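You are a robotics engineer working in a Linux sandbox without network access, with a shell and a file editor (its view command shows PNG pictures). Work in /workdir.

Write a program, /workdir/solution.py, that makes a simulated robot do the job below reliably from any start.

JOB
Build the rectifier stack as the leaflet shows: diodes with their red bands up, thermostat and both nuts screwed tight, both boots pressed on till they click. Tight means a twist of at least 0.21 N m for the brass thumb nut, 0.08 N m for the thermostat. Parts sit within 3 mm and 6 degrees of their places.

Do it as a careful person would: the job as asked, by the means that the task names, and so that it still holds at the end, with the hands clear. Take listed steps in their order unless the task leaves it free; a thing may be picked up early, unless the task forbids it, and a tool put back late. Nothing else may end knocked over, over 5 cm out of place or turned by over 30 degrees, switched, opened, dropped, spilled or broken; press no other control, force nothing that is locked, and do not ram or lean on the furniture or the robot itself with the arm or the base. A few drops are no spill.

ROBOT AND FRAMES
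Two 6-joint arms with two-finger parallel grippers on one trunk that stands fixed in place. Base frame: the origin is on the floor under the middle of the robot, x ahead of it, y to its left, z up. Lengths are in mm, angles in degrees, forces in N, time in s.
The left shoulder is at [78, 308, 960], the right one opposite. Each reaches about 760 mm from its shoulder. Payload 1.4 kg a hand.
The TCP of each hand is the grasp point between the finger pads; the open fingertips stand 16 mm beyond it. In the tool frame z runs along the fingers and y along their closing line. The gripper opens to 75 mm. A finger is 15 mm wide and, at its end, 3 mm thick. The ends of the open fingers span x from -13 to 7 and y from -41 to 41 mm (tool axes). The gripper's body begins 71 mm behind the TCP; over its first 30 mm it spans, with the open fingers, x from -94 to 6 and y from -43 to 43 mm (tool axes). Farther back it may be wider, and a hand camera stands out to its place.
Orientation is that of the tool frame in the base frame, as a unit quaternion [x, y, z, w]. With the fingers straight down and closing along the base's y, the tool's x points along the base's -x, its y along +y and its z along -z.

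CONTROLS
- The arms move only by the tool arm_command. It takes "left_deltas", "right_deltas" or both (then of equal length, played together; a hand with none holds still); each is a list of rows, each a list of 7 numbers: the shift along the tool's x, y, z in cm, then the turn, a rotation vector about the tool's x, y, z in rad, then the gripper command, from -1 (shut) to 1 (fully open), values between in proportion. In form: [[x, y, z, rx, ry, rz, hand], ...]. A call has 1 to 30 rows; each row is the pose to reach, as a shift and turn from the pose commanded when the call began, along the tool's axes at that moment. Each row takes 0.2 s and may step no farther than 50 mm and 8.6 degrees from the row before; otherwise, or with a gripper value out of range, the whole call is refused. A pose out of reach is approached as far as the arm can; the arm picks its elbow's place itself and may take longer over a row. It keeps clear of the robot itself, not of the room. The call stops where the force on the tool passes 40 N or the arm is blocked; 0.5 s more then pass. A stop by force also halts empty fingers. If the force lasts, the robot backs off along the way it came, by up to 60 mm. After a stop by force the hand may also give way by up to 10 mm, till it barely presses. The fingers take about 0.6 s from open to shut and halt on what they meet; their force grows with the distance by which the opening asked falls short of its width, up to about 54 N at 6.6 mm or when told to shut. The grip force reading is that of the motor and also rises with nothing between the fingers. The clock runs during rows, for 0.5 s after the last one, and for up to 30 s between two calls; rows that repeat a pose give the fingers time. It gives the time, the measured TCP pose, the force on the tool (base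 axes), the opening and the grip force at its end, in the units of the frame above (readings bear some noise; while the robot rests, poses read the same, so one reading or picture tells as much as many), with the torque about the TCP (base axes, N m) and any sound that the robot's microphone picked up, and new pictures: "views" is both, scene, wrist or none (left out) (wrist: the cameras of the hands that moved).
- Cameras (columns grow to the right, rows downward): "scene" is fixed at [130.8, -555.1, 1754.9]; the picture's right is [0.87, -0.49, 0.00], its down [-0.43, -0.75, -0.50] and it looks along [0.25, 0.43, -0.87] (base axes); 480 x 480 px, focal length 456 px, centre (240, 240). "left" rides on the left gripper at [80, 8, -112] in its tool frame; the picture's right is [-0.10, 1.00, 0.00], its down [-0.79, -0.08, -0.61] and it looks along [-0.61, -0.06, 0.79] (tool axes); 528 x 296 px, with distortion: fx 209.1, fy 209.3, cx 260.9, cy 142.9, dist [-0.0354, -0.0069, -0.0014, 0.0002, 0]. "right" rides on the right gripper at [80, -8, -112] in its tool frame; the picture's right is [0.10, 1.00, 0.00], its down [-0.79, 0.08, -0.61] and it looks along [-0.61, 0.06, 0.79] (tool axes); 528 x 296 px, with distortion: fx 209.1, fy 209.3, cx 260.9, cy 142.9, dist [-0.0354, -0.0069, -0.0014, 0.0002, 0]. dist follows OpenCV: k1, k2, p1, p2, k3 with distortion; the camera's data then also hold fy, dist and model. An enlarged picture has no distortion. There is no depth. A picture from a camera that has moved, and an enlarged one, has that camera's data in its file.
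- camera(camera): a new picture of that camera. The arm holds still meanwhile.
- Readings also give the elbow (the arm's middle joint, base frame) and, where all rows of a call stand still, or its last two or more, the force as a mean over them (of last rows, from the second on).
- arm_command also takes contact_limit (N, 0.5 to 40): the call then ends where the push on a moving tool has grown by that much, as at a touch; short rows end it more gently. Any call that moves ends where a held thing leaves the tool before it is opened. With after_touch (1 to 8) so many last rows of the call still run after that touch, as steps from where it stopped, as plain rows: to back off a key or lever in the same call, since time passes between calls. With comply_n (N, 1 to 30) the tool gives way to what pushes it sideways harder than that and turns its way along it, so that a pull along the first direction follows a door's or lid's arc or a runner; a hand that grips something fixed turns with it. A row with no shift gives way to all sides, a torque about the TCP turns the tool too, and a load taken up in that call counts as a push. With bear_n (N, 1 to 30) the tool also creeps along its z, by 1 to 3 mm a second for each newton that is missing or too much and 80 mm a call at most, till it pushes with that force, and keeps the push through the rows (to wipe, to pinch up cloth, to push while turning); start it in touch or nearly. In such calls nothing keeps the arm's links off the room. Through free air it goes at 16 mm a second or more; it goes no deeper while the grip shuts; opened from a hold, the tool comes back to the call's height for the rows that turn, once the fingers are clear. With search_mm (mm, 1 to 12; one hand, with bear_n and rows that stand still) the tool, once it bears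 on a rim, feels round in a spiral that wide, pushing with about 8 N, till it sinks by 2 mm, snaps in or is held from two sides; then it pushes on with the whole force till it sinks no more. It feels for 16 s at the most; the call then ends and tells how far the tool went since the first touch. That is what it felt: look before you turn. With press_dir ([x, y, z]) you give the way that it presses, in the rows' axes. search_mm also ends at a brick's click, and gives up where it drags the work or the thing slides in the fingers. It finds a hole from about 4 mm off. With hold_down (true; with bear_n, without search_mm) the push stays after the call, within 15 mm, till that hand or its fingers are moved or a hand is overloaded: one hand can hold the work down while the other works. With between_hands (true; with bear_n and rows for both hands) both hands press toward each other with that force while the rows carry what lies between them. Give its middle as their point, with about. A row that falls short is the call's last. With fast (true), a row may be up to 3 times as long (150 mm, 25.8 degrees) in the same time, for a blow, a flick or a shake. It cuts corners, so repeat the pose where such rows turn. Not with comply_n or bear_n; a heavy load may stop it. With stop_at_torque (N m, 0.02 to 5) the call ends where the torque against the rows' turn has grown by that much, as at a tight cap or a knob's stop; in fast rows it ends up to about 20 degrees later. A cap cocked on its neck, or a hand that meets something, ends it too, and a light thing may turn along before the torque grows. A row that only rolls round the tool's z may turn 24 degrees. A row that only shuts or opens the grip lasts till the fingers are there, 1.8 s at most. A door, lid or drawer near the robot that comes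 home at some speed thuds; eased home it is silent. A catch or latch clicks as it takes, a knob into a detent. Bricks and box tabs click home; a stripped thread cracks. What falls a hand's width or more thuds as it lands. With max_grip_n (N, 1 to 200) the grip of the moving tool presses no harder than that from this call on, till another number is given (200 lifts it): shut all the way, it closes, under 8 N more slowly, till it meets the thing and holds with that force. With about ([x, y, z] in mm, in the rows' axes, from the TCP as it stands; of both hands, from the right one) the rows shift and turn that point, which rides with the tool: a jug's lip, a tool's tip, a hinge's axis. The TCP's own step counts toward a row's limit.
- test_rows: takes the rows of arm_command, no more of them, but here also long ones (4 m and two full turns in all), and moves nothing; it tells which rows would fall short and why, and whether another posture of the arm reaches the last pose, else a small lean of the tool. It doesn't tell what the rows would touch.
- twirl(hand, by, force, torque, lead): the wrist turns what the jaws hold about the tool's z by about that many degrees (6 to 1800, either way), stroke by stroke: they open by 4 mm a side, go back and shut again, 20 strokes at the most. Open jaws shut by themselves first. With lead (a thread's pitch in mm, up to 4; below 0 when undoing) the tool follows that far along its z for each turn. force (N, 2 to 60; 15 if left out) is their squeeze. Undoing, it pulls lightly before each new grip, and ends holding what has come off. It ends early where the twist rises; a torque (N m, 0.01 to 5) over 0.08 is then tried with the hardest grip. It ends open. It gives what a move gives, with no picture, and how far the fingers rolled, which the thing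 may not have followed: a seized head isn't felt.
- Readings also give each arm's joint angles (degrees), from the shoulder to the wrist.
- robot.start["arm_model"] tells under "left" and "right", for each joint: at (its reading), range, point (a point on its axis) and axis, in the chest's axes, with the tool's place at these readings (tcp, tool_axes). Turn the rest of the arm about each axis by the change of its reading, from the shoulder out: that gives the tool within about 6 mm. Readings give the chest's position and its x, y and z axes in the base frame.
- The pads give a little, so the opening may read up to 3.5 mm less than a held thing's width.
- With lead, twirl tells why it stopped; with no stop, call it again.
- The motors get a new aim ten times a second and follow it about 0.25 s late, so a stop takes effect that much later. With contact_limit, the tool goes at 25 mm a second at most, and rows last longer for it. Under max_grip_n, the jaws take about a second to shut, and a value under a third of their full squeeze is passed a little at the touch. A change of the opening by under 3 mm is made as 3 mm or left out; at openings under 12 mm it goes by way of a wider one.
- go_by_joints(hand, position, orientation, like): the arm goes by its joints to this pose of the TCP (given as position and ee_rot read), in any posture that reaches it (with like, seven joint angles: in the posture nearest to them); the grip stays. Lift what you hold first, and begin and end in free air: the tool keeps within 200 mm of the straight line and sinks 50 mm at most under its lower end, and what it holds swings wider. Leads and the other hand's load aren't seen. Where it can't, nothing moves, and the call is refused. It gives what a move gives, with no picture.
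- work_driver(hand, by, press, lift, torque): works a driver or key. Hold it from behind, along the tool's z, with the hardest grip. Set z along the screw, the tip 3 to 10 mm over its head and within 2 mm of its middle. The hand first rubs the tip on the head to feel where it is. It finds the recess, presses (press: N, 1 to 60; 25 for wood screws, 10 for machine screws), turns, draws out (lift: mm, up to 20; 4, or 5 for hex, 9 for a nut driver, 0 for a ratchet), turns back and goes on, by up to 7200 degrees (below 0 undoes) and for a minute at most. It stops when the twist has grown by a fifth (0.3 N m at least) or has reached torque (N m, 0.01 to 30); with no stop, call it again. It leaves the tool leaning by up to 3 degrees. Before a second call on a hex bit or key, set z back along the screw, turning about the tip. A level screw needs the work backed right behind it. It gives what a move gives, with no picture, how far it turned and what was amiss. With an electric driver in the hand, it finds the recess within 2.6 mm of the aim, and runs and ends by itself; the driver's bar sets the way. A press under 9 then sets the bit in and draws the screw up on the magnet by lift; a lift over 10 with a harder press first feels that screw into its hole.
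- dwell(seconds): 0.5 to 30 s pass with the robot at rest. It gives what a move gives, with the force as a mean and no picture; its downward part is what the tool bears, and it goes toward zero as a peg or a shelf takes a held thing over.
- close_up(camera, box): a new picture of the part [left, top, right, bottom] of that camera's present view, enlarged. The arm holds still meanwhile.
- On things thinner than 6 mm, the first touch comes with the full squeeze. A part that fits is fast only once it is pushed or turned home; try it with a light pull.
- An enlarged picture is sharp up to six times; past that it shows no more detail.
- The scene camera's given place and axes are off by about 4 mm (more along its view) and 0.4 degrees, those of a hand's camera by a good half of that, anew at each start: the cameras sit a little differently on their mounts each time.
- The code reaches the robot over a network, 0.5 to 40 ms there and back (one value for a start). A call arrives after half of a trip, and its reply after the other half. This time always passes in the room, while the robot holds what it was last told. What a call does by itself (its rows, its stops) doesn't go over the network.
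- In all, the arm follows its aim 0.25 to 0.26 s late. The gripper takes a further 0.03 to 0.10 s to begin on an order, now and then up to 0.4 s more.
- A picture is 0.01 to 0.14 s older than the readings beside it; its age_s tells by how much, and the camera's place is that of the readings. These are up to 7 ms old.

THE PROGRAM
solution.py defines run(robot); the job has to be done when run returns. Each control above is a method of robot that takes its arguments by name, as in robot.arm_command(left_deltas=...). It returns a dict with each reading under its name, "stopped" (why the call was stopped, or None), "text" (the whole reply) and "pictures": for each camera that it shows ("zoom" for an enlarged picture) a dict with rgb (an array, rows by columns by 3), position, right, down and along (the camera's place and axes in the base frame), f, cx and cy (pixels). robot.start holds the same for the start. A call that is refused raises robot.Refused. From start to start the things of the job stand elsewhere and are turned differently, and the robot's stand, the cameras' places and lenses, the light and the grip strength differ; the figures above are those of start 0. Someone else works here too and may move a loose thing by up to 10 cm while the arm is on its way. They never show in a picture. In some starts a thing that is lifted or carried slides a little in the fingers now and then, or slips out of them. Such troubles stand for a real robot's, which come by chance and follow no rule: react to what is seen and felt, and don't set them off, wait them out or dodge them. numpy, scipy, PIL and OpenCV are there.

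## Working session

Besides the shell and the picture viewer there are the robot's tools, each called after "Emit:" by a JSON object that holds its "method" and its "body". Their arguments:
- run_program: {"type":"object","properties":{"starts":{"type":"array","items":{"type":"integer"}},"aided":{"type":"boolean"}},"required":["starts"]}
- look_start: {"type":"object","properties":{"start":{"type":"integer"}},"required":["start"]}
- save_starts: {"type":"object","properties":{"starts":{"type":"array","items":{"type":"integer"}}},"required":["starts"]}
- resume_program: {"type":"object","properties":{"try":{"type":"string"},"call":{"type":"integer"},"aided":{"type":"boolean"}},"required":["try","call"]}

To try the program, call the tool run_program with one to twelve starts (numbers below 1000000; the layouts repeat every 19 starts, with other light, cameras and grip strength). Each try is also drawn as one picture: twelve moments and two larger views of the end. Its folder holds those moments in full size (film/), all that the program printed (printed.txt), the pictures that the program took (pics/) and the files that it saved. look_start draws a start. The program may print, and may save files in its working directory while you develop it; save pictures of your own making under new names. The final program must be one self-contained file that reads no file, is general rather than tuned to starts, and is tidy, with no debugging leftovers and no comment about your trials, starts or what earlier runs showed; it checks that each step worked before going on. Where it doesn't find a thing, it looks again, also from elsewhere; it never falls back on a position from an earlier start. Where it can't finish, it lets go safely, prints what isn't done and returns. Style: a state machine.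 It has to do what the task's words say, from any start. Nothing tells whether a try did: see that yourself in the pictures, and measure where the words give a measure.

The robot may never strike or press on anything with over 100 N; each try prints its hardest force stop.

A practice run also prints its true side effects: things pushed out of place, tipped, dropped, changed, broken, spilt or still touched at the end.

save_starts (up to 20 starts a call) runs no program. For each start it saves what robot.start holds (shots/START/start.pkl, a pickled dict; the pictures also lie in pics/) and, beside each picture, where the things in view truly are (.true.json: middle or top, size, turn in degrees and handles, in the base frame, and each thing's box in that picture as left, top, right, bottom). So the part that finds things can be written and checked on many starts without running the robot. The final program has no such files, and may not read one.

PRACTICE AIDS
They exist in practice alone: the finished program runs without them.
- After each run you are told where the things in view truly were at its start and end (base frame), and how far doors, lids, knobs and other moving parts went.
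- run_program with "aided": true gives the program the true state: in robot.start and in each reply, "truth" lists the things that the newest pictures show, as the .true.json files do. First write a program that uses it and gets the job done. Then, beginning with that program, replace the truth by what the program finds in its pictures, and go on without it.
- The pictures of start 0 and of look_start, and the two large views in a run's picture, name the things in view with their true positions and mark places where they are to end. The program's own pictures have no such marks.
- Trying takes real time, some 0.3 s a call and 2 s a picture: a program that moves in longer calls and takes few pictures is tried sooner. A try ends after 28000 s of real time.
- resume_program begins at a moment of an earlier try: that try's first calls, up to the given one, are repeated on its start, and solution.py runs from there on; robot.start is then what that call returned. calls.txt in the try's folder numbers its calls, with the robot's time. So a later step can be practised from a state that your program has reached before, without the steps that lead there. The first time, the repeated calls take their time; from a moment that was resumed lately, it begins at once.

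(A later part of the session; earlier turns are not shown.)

```bash
cd /workdir/dev; sed -n 1,420p job.py
```

```text
# --------------------------------------------------------- the state machine

MATES = {DIODE: LOCATOR, BLUE_BOOT: LOWER_BAR, RED_BOOT: UPPER_BAR}
SLEEVE_TOP = PLATE_Z + 36
BASE_CORNERS = np.r_[grid((-120, 120), (-70, 70), 0), grid((-120, 120), (-70, 70), PLATE_Z), grid((-STUD_X, STUD_X), (0,), STUD_TOP)]
STUD_GRIP = round_grip(4, (PLATE_Z + 27, 8))
LOOSE_RISE = {THERMOSTAT: 3, NUT: 9, BLUE_BOOT: 4, RED_BOOT: 4}
SCREW_GRIP_N = {THERMOSTAT: 40, NUT: 200}
TIGHT_NM = {THERMOSTAT: 0.15, NUT: 0.29}
NUT_PITCH = 1.25


class State(Enum):
    FIND_BASE = auto()
    CALIBRATE = auto()
    SURVEY = auto()
    SITE_BASE = auto()
    TOW = auto()
    CHOOSE_PART = auto()
    PLAN = auto()
    INSPECT = auto()
    SEARCH = auto()
    RAKE = auto()
    GRASP = auto()
    DRAG = auto()
    CARRY = auto()
    SET_DOWN = auto()
    ALIGN = auto()
    INSERT = auto()
    LOWER = auto()
    VERIFY = auto()
    SCREW = auto()
    PRESS = auto()
    RECOVER = auto()
    FINISH = auto()
    DONE = auto()


def turned(T, centre, degrees):
    return twist(T, np.r_[0, 0, 0, 0, 0, np.radians(degrees)], centre)


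def ledges(kind, place):
    """The heights above its place at which a part can be caught on its way down."""
    return [entry_rise(kind, place)] + ([SLEEVE_TOP - place[2, 3]] if kind.radius is None else [])


def rise_of(kind, T, goal):
    """How far above its goal a part is: a long one at its higher end."""
    return apply(inv(goal) @ T, grid((0,) if kind.radius else (-STUD_X, STUD_X), (0,), 0))[:, 2].max()


class Job:
    """The state machine: each state is the method of its name, which gives the next state."""

    def __init__(self, robot):
        self.robot = robot
        self.arms = [Arm(robot, hand) for hand in SIDE]
        self.scene = Scene()
        self.rng = np.random.default_rng(1)
        self.steps = list(STEPS)
        self.tries = Counter()
        self.views, self.sweeps = [], 0
        self.sited, self.pull, self.tow_way = False, None, []
        self.part = self.move = self.seated = self.trouble = None
        self.banned, self.ledges = [], []
        self.just_seen = self.fastened = self.base_lost = False
        self.rise = 0.0

    def run(self, state=State.FIND_BASE):
        while state is not State.DONE:
            state = self.step(state)

    def step(self, state):
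        try:
            return getattr(self, state.name.lower())()
        except (Trouble, self.robot.Refused) as trouble:
            self.trouble = str(trouble)
            return State.DONE if state is State.FINISH else State.RECOVER

    def again(self, what, limit):
        """Count a try at something within the step at hand; False once there have been too many."""
        self.tries[what] += 1
        return self.tries[what] <= limit

    @property
    def arm(self):
        return self.move.arm

    @property
    def place(self):
        return self.steps[0][1]

    @property
    def goal(self):
        return self.scene.base.T @ self.place

    # ---- moving

    def travel(self, arm, tool):
        for other in self.arms:
            if other is not arm and apart(other.aim, polar_pose(other.hand, 72, 260, 1000))[0] > 30:
                self.park(other)
        self.follow_route(arm, tool)

    def follow_route(self, arm, tool):
        arm.anchor()
        stopped = arm.run(self.scene.route(arm, tool, None if arm.hold is None else self.part))
        if stopped:
            raise Trouble(stopped)
        arm.anchor()

    def park(self, arm):
        tool = polar_pose(arm.hand, 72, 260, 1000)
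        if arm.tool[2, 3] < 930 and self.scene.things:
            self.follow_route(arm, tool)
        else:
            arm.swing(tool)
        arm.adrift = True

    def let_go(self, arm, opening, height=HOVER):
        arm.grip(opening)
        arm.hold = None
        arm.rise(height)
        arm.anchor()

    # ---- looking

    def sweep(self):
        """Views of the whole table, each time from somewhat other places."""
        views, by = [], (0, 11, -7)[self.sweeps % 3]
        self.sweeps += 1
        for arm in self.arms:
            self.park(arm)
        for arm in self.arms:
            arm.opening = 0
            for tool in ([polar_pose(arm.hand, a + by, 250, 1000) for a in (50, 20, -10, -40)]
                         + [polar_pose(arm.hand, a + by, 425, 960, 7) for a in (-44, -22, 0, 22, 44)]):
                arm.swing(tool)
                views.append(arm.picture(grow=4))
            self.park(arm)
        return views

    def look_at(self, arm, part):
        """Fit a part near where it is taken to lie; True if it shows there."""
        view, others = arm.picture(part.corners, margin=16), self.scene.others(part)
        sigma = (3, 3, 2, 2, 2, 2) if part.kind.radius is None else (3, 3, 1.5, 1 + 4 * part.lying, 1 + 4 * part.lying, 10)
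        turns = (0, 30, -30, 180) if part.lying else (0,)
        fit = max((locate_part([view], part.kind, turned(part.T, part.middle, a), sigma, part.middle, others, 30, bred=2)
                   for a in turns), key=lambda f: f.merit)
        T = rested(part.kind, fit.T, view.eye)
        if max(fit.merit, 0) * colour_score([view], part.look, T, others) < 0.42 ** 2:
            return False
        part.T = T
        return True

    def find(self, views, kinds, low, high):
        """Add to the scene the missing parts of these kinds that show between two corners, on the table or on the stack."""
        scene = self.scene
        corners = scene.base.corners[:, :2]
        areas = [(low, high, TABLE_Z)]
        if self.sited and (low < corners.max(0)).all() and (corners.min(0) < high).all():
            areas += [(corners.min(0), corners.max(0), floor) for floor in scene.floors()]
        for area in areas:
            scene.things += find_things(views, {kind: kind.count - len(scene.of(kind)) for kind in kinds}, list(scene.things), *area)

    def look_in_hand(self, view):
        """Fit the held part in the tool's frame; True if it shows between the fingers."""
        arm, kind = self.arm, self.part.kind
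        seen = copy.copy(view)
        seen.T = inv(arm.model.fingers)
        fit = Fit(arm.hold)
        for sigma, enough in (((1.5, 1, 1.5, 2, 3, 2), 0.78), ((4, 1.5, 4, 3, 8, 2), 0.55), ((7, 2, 7, 10, 16, 3), 0)):
            wider = locate_part([seen], kind, arm.hold, sigma, np.array([0, 0, 10.0]), reach=14, tries=2, bred=3)
            fit = wider if wider.merit > fit.merit + 0.06 else fit
            if fit.merit > enough:
                break
        if fit.merit > 0.3:
            arm.hold = fit.T
        self.part.T = view.T @ arm.model.fingers @ arm.hold
        return fit.merit > 0.3

    def look_at_base(self, views, focus):
        """The base's pose as these views show it, most exact at a point of it. The scene's base follows."""
        scene, base, shape = self.scene, self.scene.base, Shape().add(BASE.shape)
        hiding = any(arm.hold is not None for arm in self.arms) and self.part.kind.radius is None
        bars = [thing for thing in scene.of(LOWER_BAR) + scene.of(UPPER_BAR) if thing.built and hiding]
        for bar in bars:
            shape.add(bar.kind.shape, *bar.place[:3, 3])
        pivot = apply(base.T, focus)
        fit = locate(views, shape, base.T, (2.5, 2.5, 2, 0.4, 0.4, 0.8), pivot, scene.others(base, *bars), 10)
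        if fit.merit < 0.5:
            loose = [(thing.kind.shape, thing.T) for thing in scene.loose]
            wide = locate(views, shape, base.T, (30, 30, 2, 0.4, 0.4, 10), pivot, loose, 90, (0, -4, 4, -9, 9, -15, 15))
            fit = wide if wide.merit > fit.merit and wide.count > 70 else fit
        self.base_lost = fit.merit < 0.3
        if self.base_lost:
            raise Trouble('the lower heat sink is not where it was')
        self.scene.move_base(levelled(fit.T, focus))
        return fit.T

    def look_at_place(self, arm, points):
        """A close view of some points at the place in work, and the pose that this place has in it."""
        scene, place = self.scene, self.place
        wide, close = arm.picture(), arm.picture(points, margin=8)
        focus = apply(inv(scene.base.T), points.mean(0))
        frame = self.look_at_base([wide, close], focus)
        if self.part.kind in MATES:
            mate = scene.of(MATES[self.part.kind])[0]
            fit = refine([close, wide], mate.kind.shape, frame @ mate.place, (0.8, 0.8, 0.5, 0.3, 0.3, 0.4), apply(frame, focus),
                         scene.others(mate))
            frame = fit.T @ inv(mate.place) if fit.share > 0.4 else frame
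        return close, frame @ place

    # ---- states: getting to know the table

    def find_base(self):
        self.views = self.sweep()
        T = find_base(self.views)
        if T is None:
            return State.FIND_BASE if self.again('find base', 2) else self.give_up('the lower heat sink was not found')
        self.scene.things = [Thing(BASE, T)]
        return State.CALIBRATE

    def calibrate(self):
        calibration = Calibration({arm.hand: arm.model for arm in self.arms}, self.scene.base.T)
        for arm in self.arms:
            options, good = base_view_poses(arm, calibration.base, self.rng), 0
            for _ in range(min(len(options), 14)):
                tool, _ = options.pop(int(np.argmax([calibration.gain(arm.hand, T, noise) for T, noise in options])))
                arm.swing(tool)
                doubt, top = calibration.doubt(arm.hand, arm.read()), calibration.top()
                view = arm.picture(apply(calibration.base, BASE_CORNERS), margin=10 + 2 * doubt[:3].max(), grow=4)
                reach = np.clip(2.5 * min(doubt[:3].max(), 25) * view.f / np.linalg.norm(view.eye - top), 6, 80)
                fit = locate([view], BASE.shape, calibration.base, np.minimum(2 * doubt, np.repeat([40, 8], 3)), top,
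                             reach=reach, turns=(0,) if doubt[5] < 1 else (-6, -3, 0, 3, 6))
                self.views.append(view)
                if fit.share > 0.6:
                    calibration.add(arm.hand, view, fit)
                    good += 1
                if good == 9:
                    break
            if good < 4:
                self.park(arm)
                return State.FIND_BASE if self.again('find base', 2) else self.give_up('the cameras could not be calibrated')
            self.measure_fingers(arm)
            self.park(arm)
        self.scene.base.T = calibration.base
        for view in self.views:
            view.T, view.colours = view.arm.model.camera(view.read), {}
        for arm in self.arms:
            arm.balance = white_balance([view for view in self.views if view.arm is arm], calibration.base)
        return State.SURVEY

    def measure_fingers(self, arm):
        """Where the fingertips are in the camera's frame."""
        arm.swing(polar_pose(arm.hand, 0, 300, 940, -10))
        shapes = {}
        for opening in (70, 20):
            gap = arm.grip(opening)
            view = arm.picture(apply(arm.tool, [(6, -45, 16), (6, 45, 16), (6, 0, -15)]))
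            view.T, view.blocked[:] = arm.model.mount, False
            shapes[view] = finger_shape(gap)
        fit = locate(list(shapes), shapes, np.eye(4), (3, 3, 3, 0.2, 0.2, 0.2), np.array([6, 0, 10.0]), reach=24)
        if fit.share > 0.35:
            arm.model.fingers = inv(arm.model.mount) @ fit.T @ pose(None, (-0.9, 0, 2.3))

    def survey(self):
        scene = self.scene
        views, self.views = self.views or self.sweep(), []
        earlier = scene.loose
        scene.things = [thing for thing in scene.things if thing not in earlier]
        if self.sweeps > 1:
            try:
                self.look_at_base(best_views(views, apply(scene.base.T, BASE_CORNERS), (), 3), (0, 0, PLATE_Z))
            except Trouble:
                T = find_base(views)
                if T is None:
                    raise
                scene.move_base(T)
        self.base_lost = False
        self.find(views, LOOSE_KINDS, MAP_LOW, MAP_HIGH)
        for thing in earlier:
            if len(scene.of(thing.kind)) < thing.kind.count and all(apart(thing.T, other.T)[0] > 20 for other in scene.of(thing.kind)):
                scene.things.append(thing)
        scene.add_washer_rest()
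        scene.map_mat(views)
        self.part = None
        return State.SITE_BASE

    # ---- states: bringing the base within easy reach

    def site_base(self):
        if not self.sited and self.again('site', 12):
            self.pull, self.tow_way, in_the_way = plan_tow(self.scene, self.arms)
            if in_the_way:
                self.part, self.banned = in_the_way[0], []
                return State.PLAN
            if self.pull:
                return State.TOW
        if not self.sited:
            self.sited, self.tow_way = True, []
            self.tries.clear()
        return State.CHOOSE_PART

    def tow(self):
        scene, (side, shift), self.part = self.scene, self.pull, None
        stud = np.array([side * STUD_X, 0, 0])
        tools = shifted((spins(NUT)[:, None] @ STUD_GRIP.poses).reshape(-1, 4, 4), apply(scene.base.T, stud))
        after = copy.copy(scene)
        after.things = [thing for thing in scene.things if thing.kind is not BASE] + [Thing(BASE, towed(scene.base.T, side, shift)[-1])]
        costs = [scene.hand_cost(arm, tools, STUD_GRIP.opening, [], 50) + after.hand_cost(arm, shifted(tools, shift), STUD_GRIP.opening, [], 50)
                 for arm in self.arms]
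        k, g = np.unravel_index(np.argmin(costs), np.shape(costs))
        if not np.isfinite(costs[k][g]):
            self.tries['site'] = 99
            return State.SITE_BASE
        arm, tool = self.arms[k], tools[g]
        arm.opening = STUD_GRIP.opening
        self.travel(arm, shifted(tool, 50 * UP))
        before = apply(scene.base.T, stud)
        error = apply(self.look_at_base([arm.picture()], stud + STUD_TOP * UP), stud) - before
        if np.linalg.norm(error) > 15:
            return State.SURVEY
        tool = shifted(tool, error)
        if arm.line(tool, 10):
            raise Trouble('the hand met something on its way to a stud')
        if abs(arm.grip(0, max_grip_n=30) - STUD_GRIP.width) < 3:
            arm.line(shifted(tool, shift + 6 * unit(shift)), 8)
            arm.line(shifted(arm.aim, -4 * unit(shift)), 4)
            scene.move_base(towed(scene.base.T, side, (arm.tool[:3, 3] - tool[:3, 3]) * (1, 1, 0))[-1])
        self.let_go(arm, STUD_GRIP.opening, 50)
        self.travel(arm, self.overview(arm, apply(scene.base.T, [0, 0, 0])))
        self.look_at_base([arm.picture()], stud + PLATE_Z * UP)
        return State.SITE_BASE

    def overview(self, arm, point):
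        """A high tool pose from which the camera sees the table round a point."""
        away = (point - arm_base(arm.hand))[:2]
        azimuth = np.degrees(np.arctan2(away[1], away[0])) * arm.side
        return polar_pose(arm.hand, np.clip(azimuth, -55, 70), np.clip(np.linalg.norm(away) - 20, 240, 450), 930, 0)

    # ---- states: fetching a part

    def choose_part(self):
        if not self.steps:
            return State.FINISH
        kind = self.steps[0][0]
        for thing in self.scene.of(kind):
            if thing.built and thing.place is self.place:
                self.part, self.fastened = thing, False
                return State.SCREW
        options = sorted((thing for thing in self.scene.of(kind) if not thing.built), key=lambda thing: apart(thing.T, self.goal)[0])
        if not options:
            return State.SURVEY if self.again('survey', 3) else self.give_up('no %s was found' % kind.name)
        self.part, self.banned = options[self.tries['no way'] % len(options)], []
        return State.PLAN

    def plan(self):
        scene, part = self.scene, self.part
        if not self.again('plan', 24 if self.sited else 40):
            return self.give_up('the %s could not be brought to its place' % part.kind.name)
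        if self.sited:
            move = plan_move(scene, self.arms, part, self.goal, entry_rise(part.kind, self.place) + 14, banned=self.banned)
        else:
            move = plan_move(scene, self.arms, part, None, keep_clear=[Thing(BASE, T) for T in self.tow_way], banned=self.banned)
        if move is None or len(self.banned) > 1 and min(reaches(part.middle)) > 600:
            move = plan_rake(scene, self.arms, part) or move
        if move:
            self.move = move
            return State.INSPECT
        if not self.sited:
            self.tries['site'] = 99
            return State.SITE_BASE
        if not self.again('no way', 3):
            return self.give_up('no grasp was found for the %s' % part.kind.name)
        others = [thing for thing in scene.of(part.kind) if not thing.built]
        return State.CHOOSE_PART if self.tries['no way'] % len(others) else State.SURVEY

    def inspect(self):
        """Go over the part, and set the grasp by a close look."""
        arm, move, part = self.arm, self.move, self.part
        hover, then = shifted(move.tool, HOVER * UP), State.RAKE if move.purpose == 'rake' else State.GRASP
        seen, self.just_seen = self.just_seen and max(np.divide(apart(arm.tool, hover), (40, 20))) < 1, False
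        arm.opening = move.grip.opening
        self.travel(arm, hover)
        if seen:
            return then
        before = Thing(part.kind, part.T)
        if not self.look_at(arm, part):
            self.banned.append(move.tool)
            return State.SEARCH
        if part.kind.radius and (then is State.RAKE or not part.lying):
            tool = shifted(move.tool, part.middle - before.middle)
        else:
            tool = part.T @ inv(before.T) @ move.tool
        distance, angle = apart(tool, move.tool)
        if distance > 12 or angle > 25 or np.isinf(self.scene.hand_cost(arm, tool[None], move.grip.opening, [part], 25)[0]):
            self.just_seen = True
            return State.PLAN
        move.tool = tool
        return then

    def search(self):
        """Look round the place where the part was last, from three sides."""
        arm, part, scene = self.arm, self.part, self.scene
        if not self.again('search', 14):
            return self.give_up('the %s could not be made out' % part.kind.name)
        views, middle = [arm.picture()], part.middle
        azimuth = np.degrees(np.arctan2(*(middle - arm_base(arm.hand))[1::-1])) * arm.side
        radius = np.linalg.norm((middle - arm_base(arm.hand))[:2])
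        arm.opening = 0
        for by in (-14, 14):
            self.travel(arm, polar_pose(arm.hand, np.clip(azimuth + by, -55, 70), np.clip(radius - 110, 240, 450), 930, 7))
            views.append(arm.picture(grow=4))
        scene.things.remove(part)
        known = list(scene.things)
        self.find(views, [part.kind], middle[:2] - 170, middle[:2] + 170)
        found = [thing for thing in scene.things if thing not in known]
```

```bash
cd /workdir/dev; sed -n 420,780p job.py
```

```text
        found = [thing for thing in scene.things if thing not in known]
        if not found:
            self.part = None
            return State.SURVEY
        self.part = min(found, key=lambda thing: np.linalg.norm(thing.middle - middle))
        if np.linalg.norm(self.part.middle - middle) > 10:
            self.banned = []
        return State.PLAN if self.sited else State.SITE_BASE

    def rake(self):
        """Draw the part nearer under a fingertip, which the wrist bears down."""
        arm, move, part = self.arm, self.move, self.part
        shift = (move.target[:3, 3] - part.T[:3, 3]) * (1, 1, 0)
        pressing = [arm.model.nodded(shifted(move.tool, share * shift), 6) for share in np.linspace(0, 1, 5)]
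        if not arm.line(move.tool, 8) and not arm.line(pressing[0], 4):
            arm.run(arm.rows(pressing, 4))
            arm.line(shifted(move.tool, shift), 4)
            part.T = shifted(part.T, shift)
        self.let_go(arm, 0)
        self.banned = []
        return State.SEARCH

    def grasp(self):
        arm, move, part = self.arm, self.move, self.part
        tips = apply(inv(part.T) @ move.tool, PAD_END)[:, 2].min()
        arm.lags, feel = [], abs(tips) < 1 and not part.lying
        for height, step in ((5, 10),) + (((-1.5, 4), (-4, 2.5)) if feel else ((0, 4),)):
            if height > -2:
                arm.note_lag()
            missed = arm.line(arm.toward(shifted(move.tool, height * UP)), step)
            over = arm.tool[2, 3] - move.tool[2, 3]
            missed = missed or apart(arm.tool, shifted(move.tool, np.clip(over, min(height, 0), max(height, 0)) * UP))[0] > 4 + max(height, 0) / 2
            if missed or height < 0 and over > height + 1.5:
                break
        error = apply(inv(move.tool), arm.tool[:3, 3])
        if missed or not self.fits_grip(arm.grip(0, max_grip_n=30 if part.kind.radius else 200)):
            self.banned.append(move.tool)
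            self.let_go(arm, move.grip.opening)
            return State.PLAN
        arm.hold = shifted(inv(move.tool) @ part.T, -error * (1, 0, 1))
        if move.purpose == 'drag':
            return State.DRAG
        if arm.rise(30, 8) or not self.fits_grip(arm.gap):
            raise Trouble('the %s did not come up' % part.kind.name)
        return State.CARRY

    def fits_grip(self, gap):
        return -5 < gap - self.move.grip.width < 3.5

    def drag(self):
        arm, move, part = self.arm, self.move, self.part
        shift = (move.target[:3, 3] - part.T[:3, 3]) * (1, 1, 0)
        start = arm.tool
        arm.line(shifted(arm.aim, shift + (start[2, 3] - arm.aim[2, 3] + 0.5) * UP), 6)
        part.T = shifted(part.T, (arm.tool[:3, 3] - start[:3, 3]) * (1, 1, 0))
        self.let_go(arm, move.grip.opening)
        self.banned = []
        return State.SEARCH

    def carry(self):
        arm, move, part = self.arm, self.move, self.part
        self.look_in_hand(arm.picture(Thing(part.kind, arm.tool @ arm.hold).corners, margin=10))
        if move.purpose != 'build':
            return State.SET_DOWN
        self.ledges, self.fastened = ledges(part.kind, self.place), False
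        tool, cost = self.best_spin(self.goal, self.ledges[0] + 14)
        if np.isinf(cost):
            move.target = None
            return State.SET_DOWN
        self.travel(arm, shifted(tool, (self.ledges[0] + 14) * UP))
        arm.lags = []
        arm.note_lag()
        self.tries['tap'] = 0
        return State.ALIGN

    def best_spin(self, target, lift, near=None):
        """Of the tool poses that have the held part at a target, the best or the nearest to another, and its cost."""
        arm, part = self.arm, self.part
        turns = pose(rot(np.radians(np.arange(360))[:, None] * UP)) if near is not None and part.kind.radius else spins(part.kind)
        tools = target @ turns @ inv(arm.hold)
        if near is not None:
            tools = min(tools, key=lambda T: apart(T, near)[1])[None]
        costs = self.scene.hand_cost(arm, shifted(tools, (self.move.grip.sink + 1.5) * UP), self.move.grip.opening, [part], lift, 20)
        return tools[costs.argmin()], costs.min()

    def release_height(self, tool):
        """How far above a tool pose the fingers keep off what is below them."""
        balls = hand_balls(self.arm.hand, self.move.grip.width + 4)
        heights = np.arange(0, 12, 0.5)
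        pts = apply(tool, balls[:, :3]) + heights[:, None, None] * UP
        return heights[np.argmax(self.scene.clearance(pts, balls[:, 3], [self.part]).min(1) > -0.3)]

    def set_down(self):
        """Put the held part on the table: where the move has it go, else at any free place."""
        arm, move, part = self.arm, self.move, self.part
        tool, cost = (None, np.inf) if move.target is None else self.best_spin(move.target, 30)
        if np.isinf(cost):
            poses, prices = relay_poses(self.scene, part, [Thing(BASE, T) for T in self.tow_way])
            options = [(*self.best_spin(T, 30), price + np.linalg.norm(T[:2, 3] - (400, arm.tool[1, 3])) / 100)
                       for T, price in zip(poses, prices)]
            tool, cost, _ = min(options, key=lambda option: option[1] + option[2], default=(None, np.inf, 0))
        if np.isinf(cost):
            raise Trouble('there is no room to put down the %s' % part.kind.name)
        target = tool @ arm.hold
        self.travel(arm, shifted(tool, 30 * UP))
        self.look_in_hand(arm.picture(Thing(part.kind, arm.tool @ arm.hold).corners, margin=10))
        tool = self.best_spin(target, 30, tool)[0]
        tool = shifted(tool, self.release_height(tool) * UP)
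        arm.lags = []
        for height, step in ((5, 10), (-0.7, 2.5)):
            arm.note_lag()
            if arm.line(arm.toward(shifted(tool, height * UP)), step):
                break
        part.T = settled(part.kind, target)
        self.let_go(arm, move.grip.opening)
        self.banned = []
        if self.base_lost:
            return State.SURVEY
        if not self.look_at(arm, part):
            return State.SEARCH
        return State.PLAN if self.sited else State.SITE_BASE

    # ---- states: building it in

    def align(self):
        """Look at the held part and at what it goes on, and work out where the hand has it in its place."""
        arm, part, ledge = self.arm, self.part, self.ledges[0]
        if not self.fits_grip(arm.gap):
            raise Trouble('the %s slipped out' % part.kind.name)
        part.T = arm.tool @ arm.hold
        entry = self.goal[:3, 3] + np.outer((ledge, max(ledge - 25, 0)), UP)
        view, goal = self.look_at_place(arm, np.r_[part.corners, entry])
        self.look_in_hand(view)
        self.seated = self.best_spin(goal, ledge, arm.tool)[0]
        distance, angle = apart(arm.tool, shifted(self.seated, self.height() * UP))
        if (distance > 6 or angle > 4) and self.again('align', 8):
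            self.hover(ledge + 9)
            return State.ALIGN
        return State.INSERT

    def height(self):
        """How far the hand is above where it has the part in its place."""
        return self.arm.tool[2, 3] - self.seated[2, 3]

    def posed(self, height, aside=(0, 0), roll=0.0, yaw=0.0):
        """The tool pose with the held part at a height above its place: beside it, rolled about its length, turned."""
        hold = self.arm.hold
        return self.seated @ hold @ pose(rot_z(np.radians(yaw)) @ rot_x(-np.radians(roll)), (*aside, height)) @ inv(hold)

    def sink(self, tool, step):
        stopped = self.arm.line(self.arm.toward(tool), step)
        if stopped:
            raise Trouble(stopped)

    def hover(self, *place):
        """Take the held part to a pose in free air."""
        tool = self.posed(*place)
        self.sink(tool, 6)
        distance, angle = apart(self.arm.tool, tool)
        if distance > 9 or angle > 4:
            raise Trouble('the %s is caught' % self.part.kind.name)
        self.arm.note_lag()

    def wiggle(self, ledge):
        """Work a long part over the sleeves: rolled, so that they meet the low sides of its holes first."""
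        arm, k = self.arm, np.arange(60)
        way = max((1, -1), key=lambda way: min(arm.model.slack(self.posed(ledge + 4, roll=11 * way), arm.gap), 15))
        self.hover(ledge + 4, (0, 2.5 * way), 11 * way)
        sway = ramp(k, 59, 50)[:, None] * np.c_[3.5 * np.sin(0.487 * k), way * (5 * np.cos(0.785 * k) - 2), np.sin(0.338 * k)]
        heights, rolls = ledge + np.interp(k, (0, 44, 59), (1.8, -2.6, -7)), 11 * way * ramp(k, 56, 40)
        stopped = arm.run([arm.model.command(arm.toward(self.posed(height, (x, y), roll, yaw)))
                           for height, roll, (x, y, yaw) in zip(heights, rolls, sway)])
        if stopped:
            raise Trouble(stopped)

    def insert(self):
        """Try the part on the next ledge, each time a little elsewhere, till it goes past."""
        arm, part, ledge = self.arm, self.part, self.ledges[0]
        depths = (5, 9) if part.kind in (COLLAR, WASHER) else (5,)
        for _ in range(3 if part.kind.radius else 1):
            if not self.again('tap', 24 if part.kind.radius else 8):
                raise Trouble('the %s does not go on' % part.kind.name)
            count = max(self.tries['tap'] - 2, 0) * bool(part.kind.radius)
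            aside = 0.45 * np.sqrt(count) * np.array([np.cos(2.4 * count), np.sin(2.4 * count)])
            if part.kind.radius is None and len(self.ledges) == 1:
                self.wiggle(ledge)
            else:
                self.hover(ledge + 3, aside)
                for depth in depths:
                    self.sink(self.posed(ledge - depth, aside), 2)
                    if self.height() > ledge - depth + 2.5:
                        break
            height = self.height()
            if part.kind.radius is None and height < ledge - 2:
                goal = self.seated @ arm.hold
                self.look_in_hand(arm.picture(Thing(part.kind, arm.tool @ arm.hold).corners, margin=8))
                height = rise_of(part.kind, part.T, goal)
            if height < ledge - depths[-1] + 2.5:
                self.ledges.pop(0)
                self.seated, self.tries['tap'] = self.posed(0, aside), 0
                if not self.ledges:
                    return State.LOWER
                break
        self.hover(self.ledges[0] + 7)
        return State.ALIGN

    def lower(self):
        """Take the part down till it rests or is held up, and let go of it."""
        arm, part = self.arm, self.part
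        end = max(self.release_height(self.seated), LOOSE_RISE.get(part.kind, 0) - 0.5)
        start = self.height()
        for height in np.linspace(start, end, int(max(start - end, 0) / 9) + 2)[1:] if start > end else ():
            self.sink(self.posed(height), 4)
            if self.height() > height + 3:
                break
        part.T, self.rise = self.goal, LOOSE_RISE.get(part.kind, 0)
        self.let_go(arm, self.move.grip.width + 9, max(entry_rise(part.kind, self.place) - self.height(), 30))
        return State.VERIFY

    def verify(self):
        """See how the part sits at its place, and choose what it still needs."""
        arm, part, scene = self.arm, self.part, self.scene
        if not self.again('verify', 12):
            return self.give_up('the %s does not sit right' % part.kind.name)
        part.T, part.place, part.built = self.goal, self.place, False
        view, goal = self.look_at_place(arm, np.r_[part.corners, part.corners + 10 * UP])
        others, loose = scene.others(part), self.rise
        fit = locate([view], part.kind.shape, shifted(goal, loose * UP), (0.6, 0.6, 2, 1, 1, 0.4), None, others, 10, bred=2)
        if fit.merit < 0.6:
            rises = (0, 6) + tuple(ledges(part.kind, self.place))
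            wide = max((locate([view], part.kind.shape, shifted(goal, rise * UP), (1.5, 1.5, 5, 5, 5, 1), None, others, 30, bred=2)
                        for rise in rises), key=lambda f: f.merit)
            fit = wide if wide.merit > fit.merit + 0.1 else fit
        self.check = (fit.merit, colour_score([view], part.look, fit.T, others), (inv(goal) @ fit.T)[:3, 3], rise_of(part.kind, fit.T, goal) - loose,
                      np.degrees(np.arccos(min(goal[:3, 2] @ fit.T[:3, 2], 1))))
        if fit.merit < 0.3:
            return State.SEARCH
        if rise_of(part.kind, fit.T, goal) > loose + 3:
            part.T, self.banned = settled(part.kind, fit.T), []
            return State.PLAN
        part.built, self.rise = True, rise_of(part.kind, fit.T, goal)
        if part.kind in LOOSE_RISE and not self.fastened:
            return State.SCREW if part.kind in TIGHT_NM else State.PRESS
        self.steps.pop(0)
        self.tries.clear()
        self.part = None
        return State.CHOOSE_PART

    def approach(self, arm, tool, grip):
        """Bring an empty hand over a pose at the part in its place; gives that pose as a fresh look has it."""
        if arm is None:
            raise Trouble('no hand gets at the %s' % self.part.kind.name)
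        self.move, arm.opening = Move(arm, grip, tool, None, 'fasten', 0), grip.opening
        before = self.goal
        self.travel(arm, shifted(tool, HOVER * UP))
        return shifted(tool, self.look_at_place(arm, self.part.corners)[1][:3, 3] - before[:3, 3])

    def screw(self):
        """Turn the part stroke by stroke till it holds the twist asked for.

        The first nut is only run down at first: tightened alone, it would tilt the stack.
        """
        kind, grip, tight = self.part.kind, GRIPS[self.part.kind][0], TIGHT_NM[self.part.kind]
        arm, planned, half = plan_strokes(self.scene, self.arms, self.part, self.goal, grip.opening)
        centre = self.goal[:3, 3]
        tool = self.approach(arm, planned, grip)
        centre = centre + tool[:3, 3] - planned[:3, 3]

        def turn(first, last, step):
            angles = np.linspace(first, last, int(abs(last - first) / step) + 2)
            return [arm.model.command(shifted(turned(tool, centre, a), (1 + a / half / 2) * UP)) for a in angles]

        def angle():
            return np.degrees(rotvec(arm.aim[:3, :3] @ tool[:3, :3].T)[2])

        if arm.line(shifted(tool, UP), 8):
            raise Trouble('the hand met something on its way to the %s' % kind.name)
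        for_now, firm = any(place is self.place for _, place in self.steps[1:]), 0
        for _ in range(int(180 * (self.rise - 1.2) / NUT_PITCH / half) if for_now else 2500 // half):
            back = [arm.commanded] + turn(angle(), half, 20)
            arm.play(back + back[-1:] * 4, [grip.width + 9] * (len(back) + 2) + [0, 0], fast=True, max_grip_n=SCREW_GRIP_N[kind])
            if not self.fits_grip(arm.gap):
                raise Trouble('the fingers missed the %s' % kind.name)
            if arm.run(turn(half, -half, 8)[1:], stop_at_torque=0.7 * tight):
                if for_now:
                    break
                arm.run(turn(angle(), angle() - 14, 4)[1:])
            firm = firm + 1 if abs(arm.torque[2]) > 0.65 * tight else 0
            if abs(arm.torque[2]) > tight and firm > 1 or firm > 3:
                break
        else:
            if not for_now:
                raise Trouble('the %s does not get tight' % kind.name)
        self.fastened, self.rise = True, 2.0 * for_now
        self.let_go(arm, grip.width + 9, 30)
        return State.VERIFY

    def press(self):
        """Push the part down with the shut fingertips till it clicks."""
        arm, tool = plan_press(self.scene, self.arms, self.part)
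        tool = self.approach(arm, tool, FINGERTIP)
        for height in np.arange(3, -14, -2.5):
            stopped = arm.line(shifted(tool, height * UP), 8 if height == 3 else 2.5)
            self.fastened |= arm.heard('snap')
            if stopped or self.fastened or arm.tool[2, 3] - arm.aim[2, 3] > 9:
                break
        self.rise *= not self.fastened
        self.let_go(arm, 0, 45)
        return State.VERIFY

    # ---- states: trouble, and the end

    def give_up(self, reason):
        self.trouble = reason
        return State.FINISH

    def recover(self):
        """Get the hands free and clear, then find out where the part in work is."""
        if not self.again('recover', 8):
            return State.FINISH
        part = self.part
        for arm in self.arms:
            if arm.hold is not None:
                part.T = arm.tool @ arm.hold
                if self.fits_grip(arm.gap):
                    arm.line(shifted(arm.tool, 30 * UP), 6)
                    if self.move.purpose == 'build' and not self.base_lost and self.again('anew', 2):
                        return State.CARRY
                    self.move.target, self.move.purpose = None, 'relay'
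                    return State.SET_DOWN
                arm.hold = None
            if arm.tool[2, 3] < 900:
                self.let_go(arm, self.move.grip.opening if part and self.move else arm.gap + 10, 45)
        if part is None or self.move is None or self.base_lost:
            return State.SURVEY
        at_place = part.kind is self.steps[0][0] and np.linalg.norm(part.T[:2, 3] - self.goal[:2, 3]) < 12
        return State.VERIFY if at_place else State.SEARCH

    def finish(self):
        if self.steps:
            print('Stopped: %s.' % self.trouble)
            print('Not done: ' + ', '.join(kind.name for kind, _ in self.steps))
        else:
            print('The rectifier stack is built.')
        if self.move and self.arm.hold is not None:
            self.move.target = None
            self.step(State.SET_DOWN)
        for arm in self.arms:
            if arm.hold is not None:
                self.let_go(arm, FULL_GAP)
            self.park(arm)
        return State.DONE


def run(robot):
    Job(robot).run()
```

```bash
cd /workdir/dev; sed -n 1,330p plan.py
```

```text
# ------------------------------------------------------------------ grasps

HOVER = 38.0
STIFF = unit([-44, 0, -250])
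PAD_END = np.array([[6.5, 0, 16], [-5.5, 0, 16]])


class Grip:
    """A family of grasps of one width: tool poses in the part's frame, and their costs."""

    def __init__(self, width, room, poses, costs=0.0, carries=True, sink=0.0, builds=True):
        self.width, self.opening, self.carries = width, min(width + 2 * room, FULL_GAP), carries
        self.poses = np.array(poses)
        self.costs = np.broadcast_to(costs, len(self.poses))
        self.sink, self.builds = sink, builds and carries


def round_grip(radius, *holds):
    """Across a round part, from all round in a plane through its axis.

    Each hold is a height on the axis and how far the fingertips reach past it; the first is the best.
    """
    turns = [tool_rot(0, a) for a in np.radians(np.arange(-180, 180, 5))]
    poses = [pose(R, (0, 0, z) - R @ (0.5, 0, 16 - past)) for z, past in holds for R in turns]
    return Grip(2 * radius, 7, poses, np.repeat(1.5 * np.arange(len(holds)), len(turns)))


def pinch(x, y, floor, heading, lean):
    """The pose with the lowest corner of the fingertips over a point and at the height `floor`."""
    R = tool_rot(np.radians(heading), np.radians(lean))
    contact = R @ (0.5 + 4.5 * np.clip(lean / 25, -1, 1), 0, 16)
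    return pose(R, (x - contact[0], y - contact[1], floor - (PAD_END @ R.T)[:, 2].min()))


def flat_grip(radius, floor):
    return spread_grip(2 * radius, 6, [(0, 0, 0, 0)], floor, range(-20, 60, 5), 0)


def spread_grip(width, room, places, floor, leans, cost, carries=True):
    """Pinches at (x, y, heading, cost) with each of the leans."""
    poses = [pinch(x, y, floor, heading, lean) for x, y, heading, _ in places for lean in leans]
    return Grip(width, room, poses, np.repeat([cost + place[3] for place in places], len(leans)), carries, max(-floor, 0))


def strip_grips(width, middle, free, headings, floors):
    """Across a long part: near its middle to carry it, farther out only to drag it."""
    near = [(middle + dx, 0, h, (1.5 * dx / free) ** 2) for dx in np.linspace(-1.5, 1.5, 7) * free for h in headings]
    far = [(x, 0, h, 0) for x in (-104, -85, -55, -30, 30, 55, 85, 104) for h in headings]
    return [spread_grip(width, 7, near, floor, range(-20, 55, 5), cost) for floor, cost in floors] + [
        spread_grip(width, 7, far, floors[0][0], range(0, 55, 5), 1, False)]


def tilted_grip(width, top):
    """Across a tall block with one finger low on its side and the other just below its top edge."""
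    poses, costs = [], []
    for roll in np.radians((-22, -17, -11, 11, 17, 22)):
        for lean in np.radians(range(0, 50, 5)):
            R = rot_x(roll) @ tool_rot(0, lean)
            low = PAD_END[(PAD_END @ R.T)[:, 2].argmin()]
            for x in (-12, 0, 12):
                poses.append(pose(R, np.array([x, 0, top / 2]) - R @ low))
                costs.append(1 + (roll / 0.25) ** 2 + (x / 14) ** 2)
    return Grip(width + 3, 7, poses, costs, builds=False)


def endwise_grip(length, radius):
    """From end to end of a round part that lies on its side."""
    turns = [rot_x(np.pi / 2) @ rot_x(roll) @ rot_z(yaw) @ tool_rot(0, np.radians(1))
             for roll in np.radians((-15, 0, 15)) for yaw in (0, np.pi)]
    return Grip(length, 9, [pose(R, (0, 0, length / 2) - R @ (0.5, 0, 19 - 0.75 * radius)) for R in turns], 3, builds=False)


def bar_grips(x):
    tab = [(x, y, h, -y / 20) for y in (-38, -55) for h in (90, -90)]
    return strip_grips(50, 0.15 * x, 14, (0, 180), ((0.2, 3), (-3, 1), (-6, 0))) + [
        spread_grip(30, 6, tab, floor, range(0, 55, 5), cost, False) for floor, cost in ((0.2, 3), (-4, 2))]


FINGERTIP = Grip(0, 0, [], carries=False)
GRIPS = {
    LOWER_BAR: bar_grips(-TAB_X),
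    UPPER_BAR: bar_grips(TAB_X),
    LOCATOR: strip_grips(54, 0, 40, (0,), ((0.6, 1), (-4, 0))) + [
        spread_grip(11, 9, [(s * DIODE_PITCH / 2, 0, 90, 0) for s in (-1, 1)], floor, range(20, 65, 5), cost)
        for floor, cost in ((0.6, 5), (-4, 4))],
    COOLER: strip_grips(54, 0, 16, (0,), ((2, 0),)) + [
        tilted_grip(54, 34),
        spread_grip(8.2, 5, [(s * 108.3, 0, 90, 0) for s in (-1, 1)], 4.8, range(10, 56, 3), 1, False)],
    DIODE: [round_grip(21, (14, 7), (15, 4))],
    SLEEVE: [round_grip(7, (26, 7), (29, 4))],
    COLLAR: [flat_grip(14, 0.8)],
    WASHER: [flat_grip(12, 0.2)],
    NUT: [round_grip(14.4, (9, 6), (9.5, 4))],
    THERMOSTAT: [round_grip(11, (14.6, 8), (14.6, 5)), endwise_grip(27, 11)],
    BLUE_BOOT: [round_grip(9.5, (13, 7.5), (13, 5)), endwise_grip(23, 9.5)],
    RED_BOOT: [round_grip(9.5, (13, 7.5), (13, 5)), endwise_grip(23, 9.5)],
}


def spins(kind):
    """The turns about a part's own axis that leave it the same."""
    count = 24 if kind.radius else 2 if kind in (LOCATOR, COOLER) else 1
    return np.array([pose(rot_z(2 * np.pi * k / count)) for k in range(count)])


# ---------------------------------------------------------------- the table

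ON_RESTS = (LOWER_BAR, UPPER_BAR, LOCATOR, WASHER)


class Scene:
    """The known parts, and a map of how far each place is from anything else on the mat."""

    def __init__(self):
        self.things, self.open_mat = [], None

    def of(self, kind):
        return [thing for thing in self.things if thing.kind is kind]

    @property
    def base(self):
        return self.of(BASE)[0]

    @property
    def loose(self):
        return [thing for thing in self.things if thing.kind in LOOSE_KINDS and not thing.built]

    def floors(self):
        """The heights on the stack at which a fallen part can come to lie."""
        tops = [thing.corners[:, 2].max() for thing in self.things if thing.built and thing.kind in (LOCATOR, COOLER)]
        return [TABLE_Z + PLATE_Z] + tops[-1:]

    def add_washer_rest(self):
        """The washers lie side by side on the two ribs of a rest, which the fingers have to keep off."""
        washers = [thing.T[:3, 3] for thing in self.of(WASHER) if TABLE_Z + 7 < thing.T[2, 3] < TABLE_Z + 17]
        if len(washers) == 2 and abs(np.linalg.norm(washers[1] - washers[0]) - 51) < 6 and not self.of(WASHER_REST):
            x, y, _ = washers[1] - washers[0]
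            self.things.append(Thing(WASHER_REST, pose(rot_z(np.arctan2(y, x)), np.r_[np.mean(washers, 0)[:2], TABLE_Z])))

    def others(self, *skip):
        return [(thing.kind.shape, thing.T) for thing in self.things if thing not in skip]

    def move_base(self, T):
        for thing in self.things:
            if thing.built:
                thing.T = T @ thing.place
        self.base.T = T

    def map_mat(self, views):
        masks = [view.blocked for view in views]
        for view in views:
            cover = view.blocked.astype(np.uint8)
            for thing in self.things:
                for hull in thing.kind.shape.hulls():
                    px, depth = view.project(apply(thing.T, hull))
                    if depth.min() > 30:
                        outline = cv2.convexHull(np.clip(px, -4000, 4000).round().astype(np.int32))
                        cv2.fillConvexPoly(cover, outline, 1)
                        cv2.polylines(cover, [outline], True, 1, int(10 * view.f / depth.mean()) + 1)
            view.blocked = cover > 0
        chart = Chart(views, MAP_LOW, MAP_HIGH, MAP_CELL)
        seen = chart.layer(None, 8) > 0.004
        taken = seen & (chart.layer('mat', 8) < 0.3)
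        for view, mask in zip(views, masks):
            view.blocked = mask
        cells = np.stack(np.meshgrid(*(MAP_LOW[k] + MAP_CELL * np.arange(chart.size[k]) for k in (0, 1)), 0), -1)[:, :, 0]
        for thing in self.things:
            if thing.kind in ON_RESTS and not thing.built:
                taken |= ~seen & (thing.beside(cells) < 8)
        taken[[0, -1]], taken[:, [0, -1]] = True, True
        self.open_mat = MAP_CELL * cv2.distanceTransform((~taken).astype(np.uint8), cv2.DIST_L2, 5)

    def mat_room(self, pts):
        j, i = np.moveaxis(np.round((pts[..., :2] - MAP_LOW) / MAP_CELL).astype(int), -1, 0)
        return self.open_mat[np.clip(i, 0, len(self.open_mat) - 1), np.clip(j, 0, self.open_mat.shape[1] - 1)]

    def clearance(self, pts, radii, skip, far=12.0):
        """How far balls are from the table and the parts, up to `far`."""
        radii = np.broadcast_to(radii, pts.shape[:-1])
        room = np.minimum(pts[..., 2] - radii - TABLE_Z, far)
        for things, top in (([self.base], STUD_TOP), ([t for t in self.things if t.kind is not BASE], None)):
            things = [thing for thing in things if thing not in skip]
            top = TABLE_Z + top if top else max([thing.corners[:, 2].max() for thing in things], default=0)
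            low = pts[..., 2] - radii < top + far
            p, r, least = pts[low], radii[low], room[low]
            for thing in things:
                corners = thing.corners
                a, b = corners.min(0) - far, corners.max(0) + far
                near = np.flatnonzero((p[:, 0] + r > a[0]) & (p[:, 0] - r < b[0]) & (p[:, 1] + r > a[1]) & (p[:, 1] - r < b[1]))
                least[near] = np.minimum(least[near], thing.clearance(p[near]) - r[near])
            room[low] = least
        return room

    def floor_room(self, pts, skip):
        """How far places on the table are from the parts and from anything else."""
        room = self.mat_room(pts)
        for thing in self.things:
            if thing not in skip and not thing.built:
                room = np.minimum(room, thing.beside(pts))
        return room

    def hand_cost(self, arm, tools, opening, skip, lift=HOVER, easy_lean=28):
        """What speaks against the hand being at each of the tool poses; infinite where it can't be."""
        cost = np.full(tools.shape[:-2], np.inf)
        askew = np.abs(tools[..., 2, 1]) * (opening > 0)
        ok = (tools[..., 2, 2] < -0.25) & (askew < 0.4)
        spare = np.minimum(arm.model.slack(tools[ok], opening), arm.model.slack(shifted(tools[ok], lift * UP), opening))
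        ok[ok] = spare > 1
        T, spare = tools[ok], spare[spare > 1]
        balls = hand_balls(arm.hand, opening)
        tips = balls[:, 2] > 0
        rooms = np.zeros((len(T), 3))
        for k in range(0, len(T), 3000):
            pts = apply_all(T[k:k + 3000], balls[:, :3])
            room = self.clearance(pts, balls[:, 3], skip)
            low = np.where(pts[:, tips, 2] < TABLE_Z + 14, self.mat_room(pts[:, tips]), 12)
            rooms[k:k + 3000] = np.c_[room[:, tips].min(1), room[:, ~tips].min(1), low.min(1)]
            rooms[k:k + 3000, 2] = np.minimum(rooms[k:k + 3000, 2] + 2, self.clearance(pts[:, tips] + 5 * UP, balls[tips, 3], skip).min(1))
        lean = np.degrees(np.arccos(np.clip(T[:, 2, :3] @ STIFF, -1, 1)))
        cost[ok] = np.where((rooms[:, 0] > -0.6) & (rooms[:, 1] > 2.5), 0, np.inf) + (lean / easy_lean) ** 2 + 10 * askew[ok] ** 2 \
            + 3 * ramp(spare, 16, 0) ** 2 + 0.3 * ramp(spare, 50, 0) + 3 * ramp(rooms[:, 1], 10, 2) ** 2 + 4 * ramp(rooms[:, 2], 5, 0)
        return cost

    def route(self, arm, tool, load=None):
        """Commands that go up, across and down to a pose, clear of everything."""
        opening = max(arm.gap, arm.opening)
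        balls = hand_balls(arm.hand, opening)
        if load:
            outline = np.r_[footprint(load.kind), np.vstack(load.kind.shape.hulls())]
            balls = np.r_[balls, np.c_[apply(arm.hold, outline), np.zeros(len(outline))]]
        way = arm.arc(tool, int(np.clip(max(np.divide(apart(arm.aim, tool), (15, 6))), 4, 40)))
        rises = np.arange(0, 200, 10.0)
        pts = apply_all(way, balls[:, :3])[:, None] + rises[:, None, None] * UP
        room = self.clearance(pts, balls[:, 3], [load], 20.0).min(2)
        if room[:, 0].min() > min(room[0, 0], room[-1, 0], 18) - 1 > 5 and apart(way[0], tool)[0] < 120 \
                and arm.model.slack(way, opening).min() > 0:
            return arm.rows(way, 20)
        blocked = (room < 18) | ((pts[..., 2] - balls[:, 3]).min(2) < TABLE_Z + 45)
        rise = np.where(blocked, rises + 10, 0).max(1)
        rise = np.max([rise[np.clip(np.arange(len(way)) + k, 0, len(way) - 1)] - 4 * abs(k) for k in range(-8, 9)], 0)

        def lifted(T, height):
            T = shifted(T, height * UP)
            inward = unit((arm_base(arm.hand) - T[:3, 3]) * (1, 1, 0))
            options = np.array([shifted(T, d * toward) for d in range(0, 150, 5) for toward in (inward, AHEAD)])
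            fine = arm.model.slack(options, opening) > 0.5
            if load:
                fine &= PLATFORM.distance(apply_all(options, balls[:, :3])).min(1) > 12
            return options[np.argmax(fine)]

        up, down = ([lifted(way[k], h) for h in np.linspace(0, rise[k], 6)] for k in (0, -1))
        across = [lifted(T, h) for T, h in zip(way, rise)]
        return arm.rows(up, 18) + arm.rows(across, 25 if load else 38) + arm.rows([across[-1]] + down[:0:-1] + [tool], 16)


# -------------------------------------------------------------- planning


class Move:
    """One grasp and carry: with which arm and grip, from which tool pose, and where the part goes."""

    def __init__(self, arm, grip, tool, target, purpose, cost):
        self.arm, self.grip, self.tool, self.target, self.purpose, self.cost = arm, grip, tool, target, purpose, cost


def footprint(kind):
    """Points that cover a part as seen from above."""
    if kind.radius:
        return np.vstack(kind.shape.hulls())
    return np.vstack([grid(np.arange(b[0], b[3] + 1, (b[3] - b[0]) / np.ceil((b[3] - b[0]) / 12)),
                           np.linspace(b[1], b[4], int((b[4] - b[1]) / 12) + 2), 0) for b in kind.shape.boxes])


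def postures(kind):
    """The ways in which a part is put down on the table, about the origin."""
    if kind.radius is None:
        return [pose(rot_z(a)) for a in np.arange(24 // len(spins(kind))) * np.pi / 12]
    lying = [look.rest for look in kind.looks if look.rest[2, 2] < 0.5]
    return [np.eye(4)] + [pose(rot_z(a)) @ rest for rest in lying for a in np.arange(8) * np.pi / 4]


def relay_poses(scene, thing, keep_clear=()):
    """Free places, well spread, where the part can be put down for a new grasp, and their costs."""
    kind = thing.kind
    step = 20 if kind.radius else 25
    spots = grid(np.arange(230, 640, step), np.arange(-560, 561, step), TABLE_Z)
    room = scene.floor_room(spots, [thing])
    for other in keep_clear:
        room = np.minimum(room, other.beside(spots))
    poses, costs = [], []
    if kind.radius:
        chosen = []
        for k in np.argsort(-np.minimum(room, 70), kind='stable'):
            if room[k] > kind.radius + 22 and all(np.linalg.norm(spots[k] - spots[j]) > 75 for j in chosen):
                chosen.append(k)
        for k in chosen:
            poses += [shifted(T, spots[k]) for T in postures(kind)]
            costs += [ramp(room[k] - kind.radius, 50, 20)] * len(postures(kind))
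        return poses, costs
    spots = spots[room > 36]
    for T in postures(kind):
        fit = scene.floor_room(apply(T, footprint(kind)) + spots[:, None], [thing]).min(1)
        chosen = []
        for k in np.argsort(-fit):
            if fit[k] > 10 and all(np.linalg.norm(spots[k] - spots[j]) > 70 for j in chosen):
                chosen.append(k)
        poses += [shifted(T, spots[k]) for k in chosen]
        costs += [1.5 * ramp(fit[k], 30, 10) for k in chosen]
    return poses, costs


def drag_poses(scene, thing):
    """Where a part gets to when it is slid straight over free table."""
    pts = apply(thing.T, footprint(thing.kind))
    poses = []
    for a in np.radians(np.arange(90, 271, 15)):
        for distance in range(10, 130, 10):
            shift = distance * np.array([np.cos(a), np.sin(a), 0])
            fresh = thing.beside(pts + shift) > 14
            if (scene.floor_room(pts + shift, [thing])[fresh] < 4).any():
                break
            if distance % 20 == 0:
                poses.append(shifted(thing.T, shift))
    return poses


def fits_part(arm, kind, grip):
    """Which of the grasps keep the hand, but for its fingers' ends, off the part itself."""
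    balls = hand_balls(arm.hand, grip.opening)
```

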